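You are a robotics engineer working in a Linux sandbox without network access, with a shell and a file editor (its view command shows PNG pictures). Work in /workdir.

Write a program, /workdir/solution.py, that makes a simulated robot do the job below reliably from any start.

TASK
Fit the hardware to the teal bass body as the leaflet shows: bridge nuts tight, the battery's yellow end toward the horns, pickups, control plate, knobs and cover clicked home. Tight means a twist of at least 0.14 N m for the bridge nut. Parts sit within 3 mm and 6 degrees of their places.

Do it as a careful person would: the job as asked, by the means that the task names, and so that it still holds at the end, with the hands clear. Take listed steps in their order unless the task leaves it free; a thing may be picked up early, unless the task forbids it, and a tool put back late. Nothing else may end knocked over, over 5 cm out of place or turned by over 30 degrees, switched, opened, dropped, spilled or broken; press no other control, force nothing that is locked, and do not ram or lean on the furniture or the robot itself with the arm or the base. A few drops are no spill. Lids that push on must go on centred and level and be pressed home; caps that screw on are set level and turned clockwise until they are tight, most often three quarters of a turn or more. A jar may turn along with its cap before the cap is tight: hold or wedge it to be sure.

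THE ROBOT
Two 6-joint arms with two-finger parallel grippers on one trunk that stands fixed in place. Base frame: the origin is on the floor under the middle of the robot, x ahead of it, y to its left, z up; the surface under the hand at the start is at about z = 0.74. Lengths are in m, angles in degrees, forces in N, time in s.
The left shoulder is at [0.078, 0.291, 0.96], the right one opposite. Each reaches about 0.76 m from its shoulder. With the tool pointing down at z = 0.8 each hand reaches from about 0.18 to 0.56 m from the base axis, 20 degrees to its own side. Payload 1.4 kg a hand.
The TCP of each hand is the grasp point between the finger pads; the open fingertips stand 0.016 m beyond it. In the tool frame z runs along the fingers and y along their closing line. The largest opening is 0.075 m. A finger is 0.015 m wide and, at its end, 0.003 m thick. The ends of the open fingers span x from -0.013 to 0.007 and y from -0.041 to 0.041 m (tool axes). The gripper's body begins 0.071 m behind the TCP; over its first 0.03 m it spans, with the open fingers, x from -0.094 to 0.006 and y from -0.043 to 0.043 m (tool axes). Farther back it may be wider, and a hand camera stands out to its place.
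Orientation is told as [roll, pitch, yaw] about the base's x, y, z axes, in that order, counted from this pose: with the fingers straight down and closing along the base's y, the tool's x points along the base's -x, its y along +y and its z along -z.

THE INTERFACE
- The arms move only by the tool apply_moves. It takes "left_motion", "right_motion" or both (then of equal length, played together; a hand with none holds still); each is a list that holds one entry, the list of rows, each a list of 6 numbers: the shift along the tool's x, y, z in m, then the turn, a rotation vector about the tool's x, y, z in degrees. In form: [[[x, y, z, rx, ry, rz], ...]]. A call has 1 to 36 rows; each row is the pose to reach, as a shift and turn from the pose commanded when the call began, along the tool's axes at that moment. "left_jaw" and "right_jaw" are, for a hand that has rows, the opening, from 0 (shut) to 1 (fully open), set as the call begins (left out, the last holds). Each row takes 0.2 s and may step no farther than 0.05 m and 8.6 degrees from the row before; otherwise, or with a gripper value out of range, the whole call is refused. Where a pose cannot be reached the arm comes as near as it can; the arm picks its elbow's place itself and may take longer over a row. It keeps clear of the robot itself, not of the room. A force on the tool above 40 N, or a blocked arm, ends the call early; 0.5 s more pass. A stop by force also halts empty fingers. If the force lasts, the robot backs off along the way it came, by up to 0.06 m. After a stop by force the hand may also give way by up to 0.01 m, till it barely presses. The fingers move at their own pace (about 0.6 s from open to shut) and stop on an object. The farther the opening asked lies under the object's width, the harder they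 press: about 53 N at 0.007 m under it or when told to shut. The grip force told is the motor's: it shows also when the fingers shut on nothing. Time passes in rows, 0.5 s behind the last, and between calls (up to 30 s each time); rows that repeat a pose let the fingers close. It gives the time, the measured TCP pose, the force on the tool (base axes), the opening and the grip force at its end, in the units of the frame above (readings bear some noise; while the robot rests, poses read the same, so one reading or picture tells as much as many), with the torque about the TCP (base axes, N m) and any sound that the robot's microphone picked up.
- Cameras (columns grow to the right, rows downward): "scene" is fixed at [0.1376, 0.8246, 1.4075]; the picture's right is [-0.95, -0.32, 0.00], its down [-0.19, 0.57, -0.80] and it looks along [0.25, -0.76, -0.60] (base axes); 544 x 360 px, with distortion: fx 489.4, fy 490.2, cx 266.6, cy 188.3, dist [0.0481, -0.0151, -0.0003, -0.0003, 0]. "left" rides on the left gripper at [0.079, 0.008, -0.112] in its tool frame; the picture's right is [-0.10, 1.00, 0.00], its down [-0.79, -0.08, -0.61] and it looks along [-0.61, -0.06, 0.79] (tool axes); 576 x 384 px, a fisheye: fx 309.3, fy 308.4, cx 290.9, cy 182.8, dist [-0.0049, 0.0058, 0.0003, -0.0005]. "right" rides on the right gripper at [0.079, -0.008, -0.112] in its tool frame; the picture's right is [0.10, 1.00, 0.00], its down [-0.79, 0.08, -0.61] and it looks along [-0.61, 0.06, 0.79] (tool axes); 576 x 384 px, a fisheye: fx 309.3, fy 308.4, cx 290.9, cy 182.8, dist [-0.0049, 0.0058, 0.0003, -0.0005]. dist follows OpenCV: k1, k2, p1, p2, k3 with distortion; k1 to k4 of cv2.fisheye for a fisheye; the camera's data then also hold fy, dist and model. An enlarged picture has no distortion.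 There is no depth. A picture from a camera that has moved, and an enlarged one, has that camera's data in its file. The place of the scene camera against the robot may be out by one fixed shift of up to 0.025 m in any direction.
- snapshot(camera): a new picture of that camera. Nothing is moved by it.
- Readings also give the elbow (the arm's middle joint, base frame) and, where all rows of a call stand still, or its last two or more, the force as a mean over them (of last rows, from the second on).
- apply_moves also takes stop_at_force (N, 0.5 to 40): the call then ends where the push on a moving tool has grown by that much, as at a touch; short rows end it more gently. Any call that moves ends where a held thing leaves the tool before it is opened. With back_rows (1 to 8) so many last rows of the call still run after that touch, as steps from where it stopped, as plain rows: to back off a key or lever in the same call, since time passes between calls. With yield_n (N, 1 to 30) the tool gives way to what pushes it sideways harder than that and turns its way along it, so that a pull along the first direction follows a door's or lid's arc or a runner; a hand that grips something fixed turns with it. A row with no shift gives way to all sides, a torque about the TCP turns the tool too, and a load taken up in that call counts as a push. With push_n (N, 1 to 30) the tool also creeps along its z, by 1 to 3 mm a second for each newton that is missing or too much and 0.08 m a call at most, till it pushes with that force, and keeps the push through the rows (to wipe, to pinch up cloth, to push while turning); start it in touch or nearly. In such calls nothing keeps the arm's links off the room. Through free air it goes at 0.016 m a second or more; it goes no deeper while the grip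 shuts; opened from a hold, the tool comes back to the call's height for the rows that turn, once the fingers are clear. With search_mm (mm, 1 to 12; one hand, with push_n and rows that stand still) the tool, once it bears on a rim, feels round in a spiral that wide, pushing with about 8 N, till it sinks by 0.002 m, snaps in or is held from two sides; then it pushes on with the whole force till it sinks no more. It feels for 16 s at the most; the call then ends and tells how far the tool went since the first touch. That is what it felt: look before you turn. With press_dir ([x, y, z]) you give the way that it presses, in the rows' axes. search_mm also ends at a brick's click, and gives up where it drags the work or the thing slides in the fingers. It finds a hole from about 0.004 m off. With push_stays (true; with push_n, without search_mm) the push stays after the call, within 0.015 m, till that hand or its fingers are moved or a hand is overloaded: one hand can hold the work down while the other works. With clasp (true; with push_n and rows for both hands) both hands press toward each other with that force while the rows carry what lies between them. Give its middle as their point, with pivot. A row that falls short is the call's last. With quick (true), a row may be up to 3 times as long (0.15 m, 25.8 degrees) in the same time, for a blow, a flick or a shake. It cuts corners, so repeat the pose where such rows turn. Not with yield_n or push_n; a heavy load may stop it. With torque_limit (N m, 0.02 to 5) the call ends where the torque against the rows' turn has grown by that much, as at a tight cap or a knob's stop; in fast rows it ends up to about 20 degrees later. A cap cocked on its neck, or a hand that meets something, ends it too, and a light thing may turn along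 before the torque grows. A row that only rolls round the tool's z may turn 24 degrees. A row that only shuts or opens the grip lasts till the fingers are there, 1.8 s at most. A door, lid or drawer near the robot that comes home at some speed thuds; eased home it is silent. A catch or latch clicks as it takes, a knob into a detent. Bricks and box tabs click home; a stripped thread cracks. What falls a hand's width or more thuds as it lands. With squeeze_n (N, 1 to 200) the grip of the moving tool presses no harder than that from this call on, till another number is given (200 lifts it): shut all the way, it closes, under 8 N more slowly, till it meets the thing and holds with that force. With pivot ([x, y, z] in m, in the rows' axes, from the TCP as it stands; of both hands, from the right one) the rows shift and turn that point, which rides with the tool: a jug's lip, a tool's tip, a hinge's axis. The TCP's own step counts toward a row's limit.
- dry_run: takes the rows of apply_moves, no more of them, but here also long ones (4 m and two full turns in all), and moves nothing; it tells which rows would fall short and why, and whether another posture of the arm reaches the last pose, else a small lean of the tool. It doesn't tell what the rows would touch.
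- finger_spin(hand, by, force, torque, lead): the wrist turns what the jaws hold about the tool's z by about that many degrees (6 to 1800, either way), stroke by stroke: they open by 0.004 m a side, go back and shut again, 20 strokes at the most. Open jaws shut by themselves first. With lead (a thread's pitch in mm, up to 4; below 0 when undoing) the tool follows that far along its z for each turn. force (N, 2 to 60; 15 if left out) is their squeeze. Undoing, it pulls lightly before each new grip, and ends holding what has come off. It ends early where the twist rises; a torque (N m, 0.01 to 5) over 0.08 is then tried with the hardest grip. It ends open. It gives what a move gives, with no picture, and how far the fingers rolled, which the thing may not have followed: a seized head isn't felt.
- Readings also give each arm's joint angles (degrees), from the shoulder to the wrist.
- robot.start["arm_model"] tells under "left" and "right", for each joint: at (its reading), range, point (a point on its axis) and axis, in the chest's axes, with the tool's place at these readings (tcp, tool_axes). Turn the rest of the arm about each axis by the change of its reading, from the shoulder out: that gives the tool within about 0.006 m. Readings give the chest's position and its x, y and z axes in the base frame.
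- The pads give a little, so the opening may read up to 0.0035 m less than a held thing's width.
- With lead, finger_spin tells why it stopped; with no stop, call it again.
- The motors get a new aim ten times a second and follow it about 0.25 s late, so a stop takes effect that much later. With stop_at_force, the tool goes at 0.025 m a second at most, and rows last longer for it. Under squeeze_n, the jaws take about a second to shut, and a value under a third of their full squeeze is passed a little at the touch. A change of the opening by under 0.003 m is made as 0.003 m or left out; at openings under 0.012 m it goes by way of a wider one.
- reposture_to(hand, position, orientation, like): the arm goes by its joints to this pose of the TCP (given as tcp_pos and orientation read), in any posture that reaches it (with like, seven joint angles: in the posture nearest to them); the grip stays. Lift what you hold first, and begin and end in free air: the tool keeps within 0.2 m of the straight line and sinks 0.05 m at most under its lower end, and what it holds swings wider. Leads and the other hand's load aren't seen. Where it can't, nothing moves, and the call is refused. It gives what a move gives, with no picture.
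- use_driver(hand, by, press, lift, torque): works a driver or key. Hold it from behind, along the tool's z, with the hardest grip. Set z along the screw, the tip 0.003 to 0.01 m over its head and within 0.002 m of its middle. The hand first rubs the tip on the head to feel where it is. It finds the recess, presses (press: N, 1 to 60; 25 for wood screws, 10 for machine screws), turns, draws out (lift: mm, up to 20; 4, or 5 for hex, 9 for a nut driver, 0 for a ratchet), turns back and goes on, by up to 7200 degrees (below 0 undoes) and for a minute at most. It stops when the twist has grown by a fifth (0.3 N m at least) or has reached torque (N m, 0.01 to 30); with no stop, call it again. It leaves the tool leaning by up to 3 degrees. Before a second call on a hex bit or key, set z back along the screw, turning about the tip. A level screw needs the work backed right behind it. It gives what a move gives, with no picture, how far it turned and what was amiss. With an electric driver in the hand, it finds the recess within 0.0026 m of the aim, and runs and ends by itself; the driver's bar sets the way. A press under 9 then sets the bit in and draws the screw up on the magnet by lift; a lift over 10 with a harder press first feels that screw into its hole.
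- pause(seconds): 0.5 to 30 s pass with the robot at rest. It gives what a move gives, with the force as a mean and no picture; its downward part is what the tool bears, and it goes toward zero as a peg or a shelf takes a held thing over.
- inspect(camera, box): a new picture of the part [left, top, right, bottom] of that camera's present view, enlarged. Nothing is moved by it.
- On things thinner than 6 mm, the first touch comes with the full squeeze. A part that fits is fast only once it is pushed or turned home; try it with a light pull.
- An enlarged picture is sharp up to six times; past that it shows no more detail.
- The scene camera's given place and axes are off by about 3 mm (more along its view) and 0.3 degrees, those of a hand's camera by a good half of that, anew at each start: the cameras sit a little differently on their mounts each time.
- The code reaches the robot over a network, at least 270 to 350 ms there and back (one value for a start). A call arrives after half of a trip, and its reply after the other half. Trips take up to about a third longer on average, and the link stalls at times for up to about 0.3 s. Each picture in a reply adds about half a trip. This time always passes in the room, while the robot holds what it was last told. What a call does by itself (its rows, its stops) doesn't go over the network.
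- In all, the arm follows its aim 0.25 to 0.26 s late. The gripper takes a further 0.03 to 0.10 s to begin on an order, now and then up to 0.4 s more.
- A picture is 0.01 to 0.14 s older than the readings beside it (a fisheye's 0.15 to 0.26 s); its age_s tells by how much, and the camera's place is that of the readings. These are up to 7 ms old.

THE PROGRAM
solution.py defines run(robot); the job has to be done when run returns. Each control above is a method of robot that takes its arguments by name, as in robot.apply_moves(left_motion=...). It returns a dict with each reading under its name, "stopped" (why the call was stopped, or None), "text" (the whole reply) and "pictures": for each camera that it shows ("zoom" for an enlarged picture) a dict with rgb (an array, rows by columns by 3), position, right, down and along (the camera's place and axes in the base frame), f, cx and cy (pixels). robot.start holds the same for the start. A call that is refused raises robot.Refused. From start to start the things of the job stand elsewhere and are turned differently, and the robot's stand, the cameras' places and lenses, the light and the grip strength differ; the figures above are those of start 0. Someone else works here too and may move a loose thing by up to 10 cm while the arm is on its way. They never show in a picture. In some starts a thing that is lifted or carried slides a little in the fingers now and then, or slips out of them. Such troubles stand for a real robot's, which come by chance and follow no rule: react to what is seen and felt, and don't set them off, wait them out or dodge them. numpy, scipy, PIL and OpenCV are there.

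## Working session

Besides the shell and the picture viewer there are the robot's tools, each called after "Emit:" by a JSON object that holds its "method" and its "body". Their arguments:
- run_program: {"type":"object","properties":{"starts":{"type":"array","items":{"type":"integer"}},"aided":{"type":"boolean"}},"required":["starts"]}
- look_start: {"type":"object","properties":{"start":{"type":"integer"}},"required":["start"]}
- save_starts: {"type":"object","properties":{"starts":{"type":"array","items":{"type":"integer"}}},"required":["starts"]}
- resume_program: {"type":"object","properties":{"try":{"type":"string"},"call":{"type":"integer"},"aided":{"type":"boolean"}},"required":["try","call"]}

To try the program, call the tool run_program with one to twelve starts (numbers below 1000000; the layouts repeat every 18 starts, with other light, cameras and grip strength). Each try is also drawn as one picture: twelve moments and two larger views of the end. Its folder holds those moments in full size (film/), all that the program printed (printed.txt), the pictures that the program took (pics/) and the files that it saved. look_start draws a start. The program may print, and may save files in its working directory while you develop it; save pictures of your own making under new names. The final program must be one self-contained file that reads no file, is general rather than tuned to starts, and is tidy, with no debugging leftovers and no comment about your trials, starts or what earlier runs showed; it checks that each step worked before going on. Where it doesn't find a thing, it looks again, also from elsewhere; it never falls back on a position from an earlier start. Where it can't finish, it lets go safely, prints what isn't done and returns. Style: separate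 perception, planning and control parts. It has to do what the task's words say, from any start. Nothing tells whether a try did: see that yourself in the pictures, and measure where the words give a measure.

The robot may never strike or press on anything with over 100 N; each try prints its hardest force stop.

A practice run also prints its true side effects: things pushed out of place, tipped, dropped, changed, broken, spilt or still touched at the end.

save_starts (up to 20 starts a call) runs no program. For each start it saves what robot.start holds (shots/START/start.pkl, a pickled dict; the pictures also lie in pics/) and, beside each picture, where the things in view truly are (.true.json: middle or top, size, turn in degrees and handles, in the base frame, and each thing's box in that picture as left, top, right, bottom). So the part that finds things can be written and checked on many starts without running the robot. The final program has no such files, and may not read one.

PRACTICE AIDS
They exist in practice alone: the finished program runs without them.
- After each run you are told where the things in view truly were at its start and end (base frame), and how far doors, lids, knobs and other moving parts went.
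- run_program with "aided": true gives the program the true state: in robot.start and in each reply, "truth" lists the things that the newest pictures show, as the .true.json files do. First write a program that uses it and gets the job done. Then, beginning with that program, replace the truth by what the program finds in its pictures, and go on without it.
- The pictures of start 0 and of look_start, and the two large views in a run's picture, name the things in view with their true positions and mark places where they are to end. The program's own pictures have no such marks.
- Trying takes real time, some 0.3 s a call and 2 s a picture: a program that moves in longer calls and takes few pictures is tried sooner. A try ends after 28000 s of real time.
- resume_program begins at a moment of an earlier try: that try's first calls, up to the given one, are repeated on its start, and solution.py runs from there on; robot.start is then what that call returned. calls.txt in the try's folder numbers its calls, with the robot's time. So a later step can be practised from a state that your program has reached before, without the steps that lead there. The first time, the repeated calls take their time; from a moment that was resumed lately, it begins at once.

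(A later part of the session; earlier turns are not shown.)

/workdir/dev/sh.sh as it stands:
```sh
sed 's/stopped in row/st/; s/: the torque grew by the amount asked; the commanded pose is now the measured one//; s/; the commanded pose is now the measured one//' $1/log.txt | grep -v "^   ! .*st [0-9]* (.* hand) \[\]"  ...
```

```bash
cd /workdir; sh dev/sh.sh runs/035_start38 | sed -n '/== bridge 0/,/== saddle/p' | grep -v "exam\|Trying\|bear\|CHECK" | cut -c1-130 | awk '/aim/{n++; if(n>14&&n<34)next} {print}'
```

```text
== bridge 0
  study [256|516] bridge (276 248 758) T0 s0.79 n 2 sup 0.81 col 1.00 sure 9.0
  plan [256|517] left c1.5 w48 o59 -7>-8 
  sight (1.8 -0.4 0.9) 0.5 deg sup 0.82
  held (-0.1 -0.3 -0.3 -0.1 -0.1 -0.1) 0.77 w47.9
   ! [268|527] st 5 (left hand): the held thing left the tool; the comman []
  TROUBLE [268|527] the left arm was stopped: st 5 (left hand): the held thing left the tool
== bridge 0
  study [289|569] bridge (337 154 798) T0 s0.84 n 2 sup 0.79 col 0.98 sure 9.0
  plan [289|569] left c1.4 w48 o59 -7>-8 
  sight (1.0 -0.7 0.5) 0.2 deg sup 0.80
  held (-0.2 -0.1 -0.1 -0.0 -0.1 -0.0) 0.80 w47.9
   aim off (-0.2 -2.4 12.9 -0.1 0.2 0.0) held (0.1 -0.2 -0.4 0.1 0.0 -0.1) 0.82 seat (0.4 -0.0 0.6) 0.79 
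   aim off (-1.4 -0.4 3.3 0.1 0.2 -0.2) held (0.0 0.1 0.3 0.1 0.0 0.0) 0.82 seat (1.1 1.0 0.3) 0.76 
   aim off (1.8 -0.0 0.9 0.0 -0.0 0.1) held (0.1 -0.3 -0.1 -0.1 0.4 0.1) 0.83 seat (0.5 0.7 -0.2) 0.75 
   aim off (-0.8 0.7 -8.6 0.2 -0.1 -0.1) held (0.4 0.5 -1.1 -0.0 -0.1 0.1) 0.83 seat (-0.0 0.7 0.4) 0.77 
  measure [326|598] 0.3 [([0.345, 0.122, 0.797], 0)]
== bridge nut 0
  study [336|612] bridge nut (177 356 751) T56 s0.66 n 3 sup 0.68 col 1.00 sure 9.0
  plan [336|619] left c9.5 w24 o35 19>-15 rest (382 283 764)
  TROUBLE [339|623] the bridge nut does not lie as it did
== bridge nut 0
  study [357|640] bridge nut (176 356 751) T56 s0.66 n 3 sup 0.61 col 0.98 sure 9.0
  plan [357|648] left c12.5 w24 o54 26>-7 rest (382 283 764)
  sight (0.4 -0.6 0.7) 1.2 deg sup 0.68
  held (1.7 0.6 -2.1 -0.0 -0.4 0.5) 0.68 w21.3
  held (-1.0 -1.1 0.8 0.2 2.4 -0.1) 0.74 w20.9
  plan [373|664] left c3.2 w24 o35 -45>45 
  sight (-0.0 1.5 1.2) 0.2 deg sup 0.69
  held (-3.1 -0.7 1.4 0.2 7.5 0.1) 0.77 w21.3
   aim off (0.8 0.2 6.5 1.3 -0.8 -0.0) held (-1.1 1.2 1.2 -0.1 -0.6 0.1) 0.72 seat (-0.7 0.9 1.3) 0.90 
   aim off (-0.1 -0.6 4.7 -0.7 -0.2 0.0) held (0.5 -0.1 -0.4 0.1 0.6 0.1) 0.72 seat (0.2 1.7 1.3) 0.90 
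   aim off (1.0 0.0 -0.7 0.2 -0.3 -0.0) held (-0.3 0.2 0.2 0.0 -0.2 0.0) 0.67 seat (0.0 -0.0 0.0) 0.90 
   aim off (-0.2 -1.5 -4.2 0.3 -0.2 -0.0) held (-0.4 -0.2 0.1 0.1 -0.2 0.1) 0.73 seat (0.2 0.5 0.4) 0.90 
  measure [406|695] 8.4 [([0.292, 0.11, 0.816], 0)]
   ! [496|834] st 7 (left hand): the torque grew by the amount asked; the []
   wring [499|838] 0.35 before -0.06 turned 2
  measure [504|842] 0.9 [([0.292, 0.11, 0.81], 0)]
== bridge nut 1
  study [514|854] bridge nut (361 381 752) T89 s0.64 n 3 sup 0.63 col 0.99 sure 9.0
  plan [514|855] left c8.1 w24 o35 22>22 rest (321 234 764)
  sight (-1.4 0.1 0.0) 0.7 deg sup 0.69
  held (0.6 -0.1 0.6 -0.0 0.6 0.1) 0.75 w21.3
  held (-0.0 0.3 0.3 -0.1 -0.0 0.1) 0.74 w21.3
  plan [532|874] left c3.3 w24 o35 -45>45 
  sight (-1.0 1.2 1.3) 0.5 deg sup 0.69
  held (0.3 -0.6 -0.1 -0.0 -0.4 -0.0) 0.71 w21.3
   aim off (1.1 1.0 12.9 0.5 0.2 0.0) held (-0.1 1.3 0.4 -0.0 -0.3 0.1) 0.76 seat (-0.0 0.0 -1.2) 0.44 
   aim off (-0.1 2.1 2.2 0.8 0.1 0.0) held (-0.2 0.2 0.3 -0.1 -1.1 -0.1) 0.67 seat (-0.0 -1.9 -0.4) 0.57 
   aim off (0.3 0.5 -1.0 0.5 0.1 0.0) held (0.8 -0.3 -0.5 -0.1 -0.1 0.0) 0.74 seat (0.1 -1.6 -0.9) 0.53 
   aim off (0.2 1.0 -0.5 0.1 -0.6 0.0) held (-0.6 -0.2 0.8 -0.0 0.1 0.0) 0.74 seat (-0.2 -1.9 -0.5) 0.57 
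   aim off (0.3 0.8 -0.6 0.9 0.1 0.0) held (0.2 0.4 0.1 -0.2 -0.2 -0.1) 0.75 seat (0.2 -1.9 -0.8) 0.53 
   aim off (0.4 0.8 -0.5 0.4 0.1 0.0) held (-0.6 -0.2 0.7 -0.1 0.7 -0.1) 0.78 seat (-0.2 -1.8 -0.6) 0.58 
   aim off (0.1 1.0 -0.0 0.7 0.1 0.0) held (0.2 -0.4 -0.3 -0.1 -0.7 -0.2) 0.75 seat (-0.6 -0.7 -1.5) 0.54 
  TROUBLE [717|1102] the bridge nut does not enter its seat
  held (-0.1 -1.0 0.3 0.2 1.0 0.1) 0.68 w21.3
== bridge nut 1
  study [739|1136] bridge nut (317 241 764) T89 s0.64 n 2 sup 0.63 col 0.98 sure 9.0
  plan [739|1137] left c3.3 w24 o35 -45>45 
  sight (1.3 -0.2 1.2) 0.2 deg sup 0.69
  held (0.9 -0.7 -0.7 0.0 -1.1 -0.0) 0.73 w21.3
   aim off (-0.3 4.0 11.6 1.2 -0.3 0.0) held (-0.1 1.4 0.1 -0.0 -1.0 0.0) 0.73 seat (-0.6 -1.6 -1.0) 0.54 
   aim off (-0.2 0.3 4.0 -0.8 0.6 -0.0) held (-0.1 -0.0 -0.2 -0.1 1.1 -0.1) 0.74 seat (-0.4 -1.8 -1.1) 0.53 
   aim off (0.1 0.8 -0.4 0.9 0.0 0.0) held (0.2 0.1 -0.6 -0.1 -0.3 -0.1) 0.76 seat (-0.4 -0.8 -1.5) 0.51 
   aim off (-0.1 1.0 0.3 0.1 -0.1 0.0) held (-0.2 0.0 0.4 -0.1 0.5 -0.1) 0.77 seat (0.3 -0.7 -1.5) 0.51 
   aim off (0.2 0.7 -0.5 0.6 0.3 0.0) held (0.2 0.1 -0.2 -0.1 0.0 -0.1) 0.77 seat (-0.7 -0.7 -0.9) 0.56 
   aim off (0.1 1.0 0.2 0.6 -0.3 0.0) held (-0.3 -0.4 0.4 -0.1 0.4 -0.0) 0.80 seat (-0.4 -1.1 -1.4) 0.51 
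   aim off (0.2 0.7 -0.4 0.7 -0.0 0.0) held (-0.1 0.4 0.0 -0.1 0.3 -0.0) 0.79 seat (-0.6 -0.8 -1.0) 0.58 
   aim off (0.2 0.7 -0.4 0.5 -0.0 0.0) held (-0.3 -0.4 0.2 -0.0 0.3 0.0) 0.79 seat (-0.2 -0.7 -1.0) 0.57 
   aim off (0.2 0.6 -0.6 0.7 0.2 0.0) held (-0.2 0.1 0.3 -0.1 -0.2 -0.0) 0.77 seat (-0.4 -0.7 -1.0) 0.57 
   aim off (-0.2 0.9 0.4 0.6 0.0 0.0) held (-0.2 -0.2 0.5 -0.1 0.3 -0.0) 0.79 seat (-0.3 -1.1 -1.3) 0.53 
   aim off (-0.8 -5.2 3.9 -1.0 0.2 -0.0) held (-0.2 0.5 0.0 -0.1 0.4 -0.1) 0.73 seat (0.2 0.6 -1.9) 0.59 
   aim off (0.1 0.4 -1.1 1.0 -0.2 0.0) held (2.0 -0.2 -2.6 0.2 -0.7 0.2) 0.72 seat (-0.1 0.8 -1.1) 0.49 
   aim off (0.2 0.5 -0.6 0.5 -0.0 0.0) held (-0.6 0.3 1.0 -0.0 -0.2 0.0) 0.77 seat (-0.8 0.0 -1.5) 0.52 
   aim off (0.1 0.5 0.2 0.6 0.0 0.0) held (-0.1 -0.1 0.2 -0.0 -0.1 -0.0) 0.79 seat (-0.4 -0.2 -1.5) 0.53 
   aim off (0.2 0.6 -0.6 0.9 0.0 0.0) held (0.2 -0.1 -0.1 -0.1 -0.4 -0.1) 0.76 seat (-0.4 -0.3 -1.1) 0.52 
   aim off (2.0 -4.1 4.1 -1.4 -0.5 -0.0) held (-0.3 0.1 0.5 -0.0 0.9 0.0) 0.72 seat (-0.6 -0.5 -1.2) 0.59 
   aim off (-0.1 -0.2 -2.0 0.9 -0.7 -0.0) held (1.4 -0.5 -2.3 0.0 -0.5 0.0) 0.77 seat (0.1 -0.0 -0.2) 0.49 
   aim off (-0.0 0.1 -1.7 0.2 0.2 -0.0) held (-0.7 0.5 1.4 -0.0 0.2 -0.0) 0.73 seat (-1.2 0.2 0.8) 0.51 
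   aim off (0.1 -0.8 -3.0 0.5 -0.5 -0.0) held (-1.3 -0.1 1.8 -0.0 -0.4 0.0) 0.79 seat (-0.7 0.5 1.2) 0.50 
  measure [877|1359] 7.6 [([0.399, 0.112, 0.816], 0)]
   ! [971|1584] st 4 (left hand): the torque grew by the amount asked; the []
   wring [975|1590] 0.34 before -0.02 turned 4
  measure [980|1595] 1.0 [([0.399, 0.112, 0.81], 0)]
== saddle 0
```

```bash
cd /workdir && wc -l src/*.py dev/*.py
```

```text
    27 src/00_head.py
    97 src/10_geometry.py
    84 src/20_arm.py
   189 src/30_shapes.py
    78 src/40_models.py
   163 src/44_parts.py
   216 src/50_views.py
   190 src/54_body.py
   262 src/56_recognise.py
   191 src/57_spot.py
   191 src/60_terrain.py
   253 src/64_grasps.py
   204 src/70_control.py
   292 src/76_bench.py
   405 src/80_handling.py
    63 src/90_job.py
    71 dev/ba1.py
    29 dev/ba2.py
    21 dev/ba3.py
    28 dev/ba4.py
     7 dev/build.py
    14 dev/ca.py
    54 dev/ca2.py
    52 dev/cam.py
     8 dev/cu.py
    11 dev/cv1.py
    70 dev/d_base.py
    47 dev/d_log.py
    29 dev/d_run.py
    28 dev/d_survey.py
    59 dev/d_x1.py
    30 dev/d_x2.py
     6 dev/d_x3.py
    18 dev/d_x4.py
    18 dev/d_x5.py
    14 dev/d_x6.py
   105 dev/d_xlib.py
    38 dev/edge.py
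    10 dev/fg.py
    50 dev/fg2.py
     3 dev/g1.py
    52 dev/kin.py
  2905 dev/lib.py
    13 dev/mo.py
     7 dev/mo2.py
    14 dev/mont.py
    15 dev/names.py
    15 dev/nf.py
     9 dev/off.py
    23 dev/pf.py
    30 dev/pl1.py
    12 dev/pl2.py
    54 dev/pm.py
    33 dev/rec1.py
    18 dev/rec2.py
    14 dev/sp1.py
    26 dev/sp2.py
    14 dev/sp3.py
    11 dev/t1.py
    12 dev/t2.py
    20 dev/t3.py
    12 dev/t4.py
     8 dev/t5.py
    18 dev/t6.py
    13 dev/t7.py
     6 dev/t8.py
    83 dev/util.py
  7162 total
```

```bash
cd /workdir && cat src/00_head.py src/10_geometry.py src/20_arm.py src/30_shapes.py
```

```text
"""Fit the hardware to the teal bass body, in the order of the leaflet.

The file has these parts: geometry, models (arm, hand, body, hardware), perception, planning,
control and the job itself. Lengths are in m and angles in degrees unless a name says otherwise;
the drawings of the models are in mm.
"""
from contextlib import suppress
from copy import copy
from dataclasses import dataclass, field, replace
from functools import cache, cached_property
from itertools import product

import cv2
import numpy as np
from scipy.interpolate import CubicSpline
from scipy.optimize import least_squares
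from scipy.spatial import ConvexHull, cKDTree
from scipy.spatial.transform import Rotation

MM = 0.001
HANDS = ("left", "right")


class Trouble(Exception):
    """A step did not work out; the message says what was seen or felt."""


# ======================================================================================
# Geometry
# ======================================================================================

X, Y, Z = np.eye(3)


def unit(v):
    v = np.asarray(v, float)
    return v / np.maximum(np.linalg.norm(v, axis=-1, keepdims=True), 1e-12)


def shift(x, y=None, z=None):
    """A translation, or a stack of them, as 4 x 4 matrices."""
    p = np.asarray(x, float) if y is None else np.stack(np.broadcast_arrays(x, y, z), -1)
    out = np.tile(np.eye(4), p.shape[:-1] + (1, 1))
    out[..., :3, 3] = p
    return out


def turn(axis, degrees=1.0):
    """A rotation by the vector axis * degrees, or a stack of them, as 4 x 4 matrices."""
    v = np.asarray(axis, float) * np.radians(np.asarray(degrees, float))[..., None]
    out = np.tile(np.eye(4), v.shape[:-1] + (1, 1))
    if v.size:
        matrices = Rotation.from_rotvec(v.reshape(-1, 3)).as_matrix()
        out[..., :3, :3] = matrices.reshape(v.shape[:-1] + (3, 3))
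    return out


def frame(x, y, z, origin=(0, 0, 0)):
    out = shift(origin)
    out[:3, :3] = np.array([x, y, z], float).T
    return out


def inverse(pose):
    out = np.zeros_like(pose)
    out[..., :3, :3] = np.swapaxes(pose[..., :3, :3], -1, -2)
    out[..., :3, 3] = -(out[..., :3, :3] @ pose[..., :3, 3:])[..., 0]
    out[..., 3, 3] = 1
    return out


def apply(pose, points):
    """Carry points by one pose, or a list of points by each of a stack of poses."""
    points = np.asarray(points, float)
    if pose.ndim == 2:
        return points @ pose[:3, :3].T + pose[:3, 3]
    return points @ np.swapaxes(pose[..., :3, :3], -1, -2) + pose[..., None, :3, 3]


def spin(pose):
    """The rotation of a pose alone."""
    out = pose.copy()
    out[..., :3, 3] = 0
    return out


def twist(pose):
    """A pose as six numbers: its shift and its rotation vector in degrees."""
    return np.r_[pose[:3, 3], Rotation.from_matrix(pose[:3, :3]).as_rotvec(degrees=True)]


def untwist(numbers):
    return shift(numbers[:3]) @ turn(numbers[3:])


def angle(a, b):
    return np.degrees(np.arccos(np.clip((unit(a) * unit(b)).sum(-1), -1, 1)))


def swing(a, b):
    """The shortest rotation that takes direction a to direction b."""
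    axis = np.cross(a, b)
    if np.linalg.norm(axis) < 1e-9:
        axis = np.cross(a, X if abs(unit(a)[0]) < 0.9 else Y)
    return turn(unit(axis), angle(a, b))


def heading(v):
    return np.degrees(np.arctan2(v[..., 1], v[..., 0]))


def level(pose, height):
    """The level pose at that height which is nearest to this one."""
    return shift(*pose[:2, 3], height) @ turn(Z, heading(pose[:3, 0]))


def gap(a, b):
    """Distance and angle between two poses."""
    return (np.linalg.norm(a[:3, 3] - b[:3, 3]), np.linalg.norm(twist(inverse(a) @ b)[3:]))


DOWN = np.diag([-1.0, 1.0, -1.0, 1.0])


# ======================================================================================
# Models: the arm
# ======================================================================================

class Kinematics:
    """One arm. It truly stands off its readings: in its foot, its joints and its hand."""

    LOW = np.array([-148.0, -88, 2, -88, 2, -118])
    HIGH = np.array([173.0, 118, 175, 88, 178, 118])
    HUB, UPPER, FORE, KINK, WRIST, PALM, CRANK = 0.02, 0.264, 0.245, 0.06, 0.074, 0.1663, 0.044
    # How large its errors may be (mm, degrees): the joints' offsets and sag, foot and hand.
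    SPREAD = np.r_[[1.5] * 3, [3.0] * 3, [0.7] * 3, 10, 10, 4, 0.5, 0.5, [1.0] * 3, [0.25] * 3]

    def __init__(self, start, hand):
        self.side = 1 if hand == "left" else -1
        points = np.array(start["arm_model"][hand]["point"])
        self.base = np.array([points[0, 0], points[0, 1], points[1, 2]]) + start["chest position"]
        self.set_errors(np.zeros(len(self.SPREAD)))
        self.ideal = copy(self)

    def set_errors(self, errors):
        self.errors = errors
        self.offset, self.sag, foot, lean, slip, skew = np.split(errors, [6, 9, 12, 14, 17])
        self.foot = shift(self.base + foot * MM) @ turn(np.r_[lean, 0])
        self.hand = shift(slip * MM) @ turn(skew)

    def links(self, q):
        """Frames of the elbow, the two wrist joints and the tool at these true angles."""
        q, s = np.moveaxis(np.asarray(q, float), -1, 0), self.side
        elbow = (self.foot @ turn(Z, -s * q[0]) @ shift(self.HUB, 0, 0) @ turn(Y, q[1])
                 @ shift(0, 0, self.UPPER) @ turn(Y, q[2]))
        wrist = elbow @ shift(-self.KINK, 0, self.FORE) @ turn(Y, q[3])
        palm = wrist @ shift(0, 0, self.WRIST) @ turn(X, -s * (q[4] - 90))
        tool = palm @ turn(Z, -s * q[5]) @ shift(self.CRANK, 0, self.PALM) @ self.hand
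        return elbow, wrist, palm, tool

    def forward(self, q):
        return self.links(q)[-1]

    def solve(self, tool):
        """True angles for these tool poses; not a number where they are out of reach."""
        tool = inverse(self.foot) @ tool @ inverse(self.hand)
        x, z = tool[..., :3, 0], tool[..., :3, 2]
        pivot = tool[..., :3, 3] - self.CRANK * x - self.PALM * z
        azimuth = np.arctan2(pivot[..., 1], pivot[..., 0])
        out = np.stack([np.cos(azimuth), np.sin(azimuth), 0 * azimuth], -1)
        across = np.cross(Z, out)
        pitch = np.arctan2((z * out).sum(-1), z[..., 2]) % (2 * np.pi)
        a = (pivot * out).sum(-1) - self.HUB - self.WRIST * np.sin(pitch)
        b = pivot[..., 2] - self.WRIST * np.cos(pitch)
        fore = np.hypot(self.FORE, self.KINK)
        cosine = (a * a + b * b - self.UPPER ** 2 - fore ** 2) / (2 * self.UPPER * fore)
        bend = np.arccos(np.where(np.abs(cosine) < 1, cosine, np.nan))
        shoulder = np.arctan2(a, b) - np.arctan2(fore * np.sin(bend),
                                                 self.UPPER + fore * np.cos(bend))
        elbow = bend + np.arctan2(self.KINK, self.FORE)
        yaw = np.arcsin(np.clip((z * across).sum(-1), -1, 1))
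        zero = out * np.cos(pitch)[..., None] - Z * np.sin(pitch)[..., None]
        roll = np.arctan2((x * np.cross(z, zero)).sum(-1), (x * zero).sum(-1))
        s = self.side
        return np.degrees(np.stack([-s * azimuth, shoulder, elbow, pitch - shoulder - elbow,
                                    np.pi / 2 + s * yaw, -s * roll], -1))

    def error(self, q):
        """True angles less their readings."""
        q = np.radians(np.asarray(q, float))
        wrist = 0.12 * np.sin(q[..., 1:4].sum(-1))
        elbow = wrist + 0.48 * np.sin(q[..., 1] + q[..., 2] - np.arctan2(self.KINK, self.FORE))
        shoulder = elbow + 0.85 * np.sin(q[..., 1])
        out = np.zeros(q.shape) + self.offset
        out[..., 1:4] += self.sag * np.stack([shoulder, elbow, wrist], -1)
        return out

    def reading(self, q):
        """What the joints read at these true angles."""
        return q - self.error(q - self.error(q))

    def slack(self, q):
        """Degrees left to the nearest joint limit or to a stretched elbow."""
        read = q - self.error(q)
        room = np.minimum(read - self.LOW, self.HIGH - read).min(-1)
        return np.nan_to_num(np.minimum(room, 0.5 * (read[..., 2] - 24)), nan=-90)


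# ======================================================================================
# Models: shapes made of convex solids, with the edges that a camera can see of them
# ======================================================================================

# How the colour changes from a material to what usually lies beside it (red, green, blue).
CONTRAST = {"black": (1, 1, 1), "brass": (-1, -0.4, 1.4), "yellow": (-1, -0.4, 1.4),
            "blue": (1, 0.5, -1.2), "cream": (-1, -1, -0.5), "teal": (1, -0.5, -0.3),
            "spot": (-1, -1, -1), "grey": (1, 0.3, -0.7),
            "chrome": (0, 0, 0), "steel": (0, 0, 0), "any": (0, 0, 0)}


def rounded(length, width, radius=0.0, x=0.0, y=0.0):
    """Corners of a rectangle, counterclockwise, with rounded corners."""
    arc = np.radians(np.linspace(0, 90, 5 if radius else 1))
    points = [np.c_[x + sx * (length / 2 - radius) + radius * np.cos(arc + k * np.pi / 2),
                    y + sy * (width / 2 - radius) + radius * np.sin(arc + k * np.pi / 2)]
              for k, (sx, sy) in enumerate([(1, 1), (-1, 1), (-1, -1), (1, -1)])]
    return np.vstack(points)


def circle(diameter, x=0.0, y=0.0, sides=24):
    t = np.arange(sides) * 2 * np.pi / sides
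    radius = diameter / (1 + np.cos(np.pi / sides))
    return np.c_[x + radius * np.cos(t), y + radius * np.sin(t)]


def layers(outline, *heights):
    return np.vstack([np.c_[outline, np.full(len(outline), z)] for z in heights])


def brick(length, width, low, high, radius=0.0, x=0.0, y=0.0):
    """Core of a box whose edges are all rounded by that radius."""
    outline = rounded(length - 2 * radius, width - 2 * radius, 0, x, y)
    return layers(outline, low + radius, high - radius)


class Solid:
    """The convex hull of some points (mm), grown by a radius."""

    def __init__(self, points, material="any", radius=0.0):
        hull = ConvexHull(np.asarray(points, float) * MM)
        self.material, self.radius = material, radius * MM
        self.corners = hull.points[hull.vertices]
        self.facets = hull.points[hull.simplices]
        self.normals = hull.equations[:, :3]
        self.planes = np.unique(hull.equations.round(7), axis=0) - [0, 0, 0, self.radius]
        self.creases = []
        for i, others in enumerate(hull.neighbors):
            for k, j in enumerate(others):
                if j > i and angle(self.normals[i], self.normals[j]) > 1:
                    a, b = hull.points[np.delete(hull.simplices[i], k)]
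                    self.creases.append((a, b, self.normals[i], self.normals[j]))

    def depth(self, points):
        """How far the points lie inside (below zero: about how far outside)."""
        return -(points @ self.planes[:, :3].T + self.planes[:, 3]).max(-1)

    def hides(self, eye, points, margin=0.0):
        rate = (points - eye) @ self.planes[:, :3].T
        start = self.planes[:, :3] @ eye + self.planes[:, 3] - margin
        when = -start / np.where(np.abs(rate) < 1e-12, 1e-12, rate)
        enter = np.where(rate < 0, when, 0).max(-1)
        return enter < np.where(rate < 0, 1, np.minimum(when, 1)).min(-1)


@dataclass
class Mark:
    """A line drawn on a face (mm), counterclockwise round its material, seen from outside."""
    points: np.ndarray
    material: str = "any"
    weight: float = 1.0
    normal: tuple = (0, 0, 1)
    closed: bool = True
    fillet: float = 0.0


@dataclass
class Edges:
    points: np.ndarray
    along: np.ndarray
    outward: np.ndarray
    weight: np.ndarray
    contrast: np.ndarray

    def __getitem__(self, keep):
        return Edges(*(column[keep] for column in vars(self).values()))


class Shape:
    """Solids and marks, sampled along their edges and over their faces."""

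    def __init__(self, solids, marks=(), step=2.0, creases=0.5):
        self.solids, self.marks, self.step = list(solids), list(marks), step * MM
        rows = []
        for owner, solid in enumerate(self.solids):
            for a, b, first, second in solid.creases:
                sharp = creases if angle(first, second) > 50 else 0.0
                rows += self._sample(a, b, first, second, solid.radius, 1.0, sharp, owner,
                                     solid.material)
        for mark in marks:
            points, normal = mark.points * MM, np.array(mark.normal, float)
            count = len(points) - (not mark.closed)
            for a, b in zip(points[:count], np.roll(points, -1, 0)):
                rows += self._sample(a, b, normal, unit(np.cross(b - a, normal)),
                                     mark.fillet * MM, mark.weight, 0.0, -1, mark.material)
        columns = [np.array(column) for column in zip(*rows)]
        point, _, first, second, radius, _, _, owners, _ = columns
        materials = np.array([solid.material for solid in self.solids] + [""])[owners]
        keep = np.ones(len(rows), bool)
        for owner, solid in enumerate(self.solids):
            one, other = (solid.depth(point + a * (radius[:, None] + 0.2 * MM) - b * 0.2 * MM) > 0
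                          for a, b in ((first, second), (second, first)))
            buried = np.where(materials == solid.material, one | other, one & other)
            keep &= ~buried | np.isin(owners, (owner, -1))
        (self.point, self.along, self.first, self.second, self.radius, self.weight, self.sharp,
         self.owner, self.contrast) = (column[keep] for column in columns)
        if self.solids:
            self._sample_faces()

    def _sample(self, a, b, first, second, radius, weight, sharp, owner, material):
        length = np.linalg.norm(b - a)
        count = max(1, round(length / self.step))
        share = weight * length / count / self.step
        return [(a + (b - a) * (k + 0.5) / count, unit(b - a), first, second, radius, share,
                 sharp, owner, unit(CONTRAST[material])) for k in range(count)]

    def _sample_faces(self, count=240):
        facets = np.vstack([solid.facets for solid in self.solids])
        normals = np.vstack([solid.normals for solid in self.solids])
        owners = np.concatenate([[k] * len(s.facets) for k, s in enumerate(self.solids)])
        area = np.linalg.norm(np.cross(facets[:, 1] - facets[:, 0], facets[:, 2] - facets[:, 0]),
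                              axis=1)
        pick = np.searchsorted(np.cumsum(area) / area.sum(), (np.arange(count) + 0.5) / count)
        mix = np.random.default_rng(0).dirichlet([1.5] * 3, count)
        radius = np.array([solid.radius for solid in self.solids])[owners[pick], None]
        points = (facets[pick] * mix[..., None]).sum(1) + radius * normals[pick]
        free = np.max([s.depth(points + 0.2 * MM * normals[pick]) for s in self.solids], 0) < 0
        self.skin, self.skin_normal = points[free], normals[pick][free]
        self.skin_owner = owners[pick][free]
        self.hull = np.vstack([solid.corners + solid.radius * 0.85 * np.sign(
            solid.corners - solid.corners.mean(0)) for solid in self.solids])
        self.reach = np.linalg.norm(self.hull, axis=1).max()

    def depth(self, points):
        return np.max([solid.depth(points) for solid in self.solids], 0)

    def hides(self, eye, points, margin=0.0):
        hidden = np.zeros(len(points), bool)
        for solid in self.solids:
            hidden |= solid.hides(eye, points, margin)
        return hidden

    def _unhidden(self, eye, points, owner):
        seen = np.ones(len(points), bool)
        for k, solid in enumerate(self.solids):
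            others = owner != k
            if others.any():
                seen[others] &= ~solid.hides(eye, points[others], -0.15 * MM)
        return seen

    def edges(self, eye):
        """The outlines, creases and marks that show from this point of the shape's frame."""
        sight = unit(eye - self.point)
        a, b = (self.first * sight).sum(1), (self.second * sight).sum(1)
        mark = self.owner < 0
        rim = np.where(mark, (self.radius > 0) & (a > 0.1) & (b < 0.05), a * b < 0)
        flat = mark & (self.radius == 0) & (a > 0.15)
        crease = ~mark & (a > 0.12) & (b > 0.12) & (self.sharp > 0)
        keep = np.flatnonzero(rim | flat | crease)
        middle = unit(self.first[keep] + self.second[keep])
        side = unit(np.cross(self.along[keep], sight[keep]))
        side *= np.sign((side * middle).sum(1, keepdims=True))
        crease, flat = crease[keep], flat[keep]
        outward = np.where(crease[:, None], middle, side)
        points = self.point[keep] + self.radius[keep, None] * outward
        edges = Edges(points, self.along[keep],
                      np.where(flat[:, None], self.second[keep], outward),
                      self.weight[keep] * np.where(crease, self.sharp[keep], 1.0),
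                      self.contrast[keep] * ~crease[:, None])
        return edges[self._unhidden(eye, points, self.owner[keep])]

    def faces(self, eye):
        """Points of the faces that show from there, and the solid that each lies on."""
        facing = (unit(eye - self.skin) * self.skin_normal).sum(1) > 0.2
        points, owner = self.skin[facing], self.skin_owner[facing]
        seen = self._unhidden(eye, points, owner)
        return points[seen], owner[seen]
```

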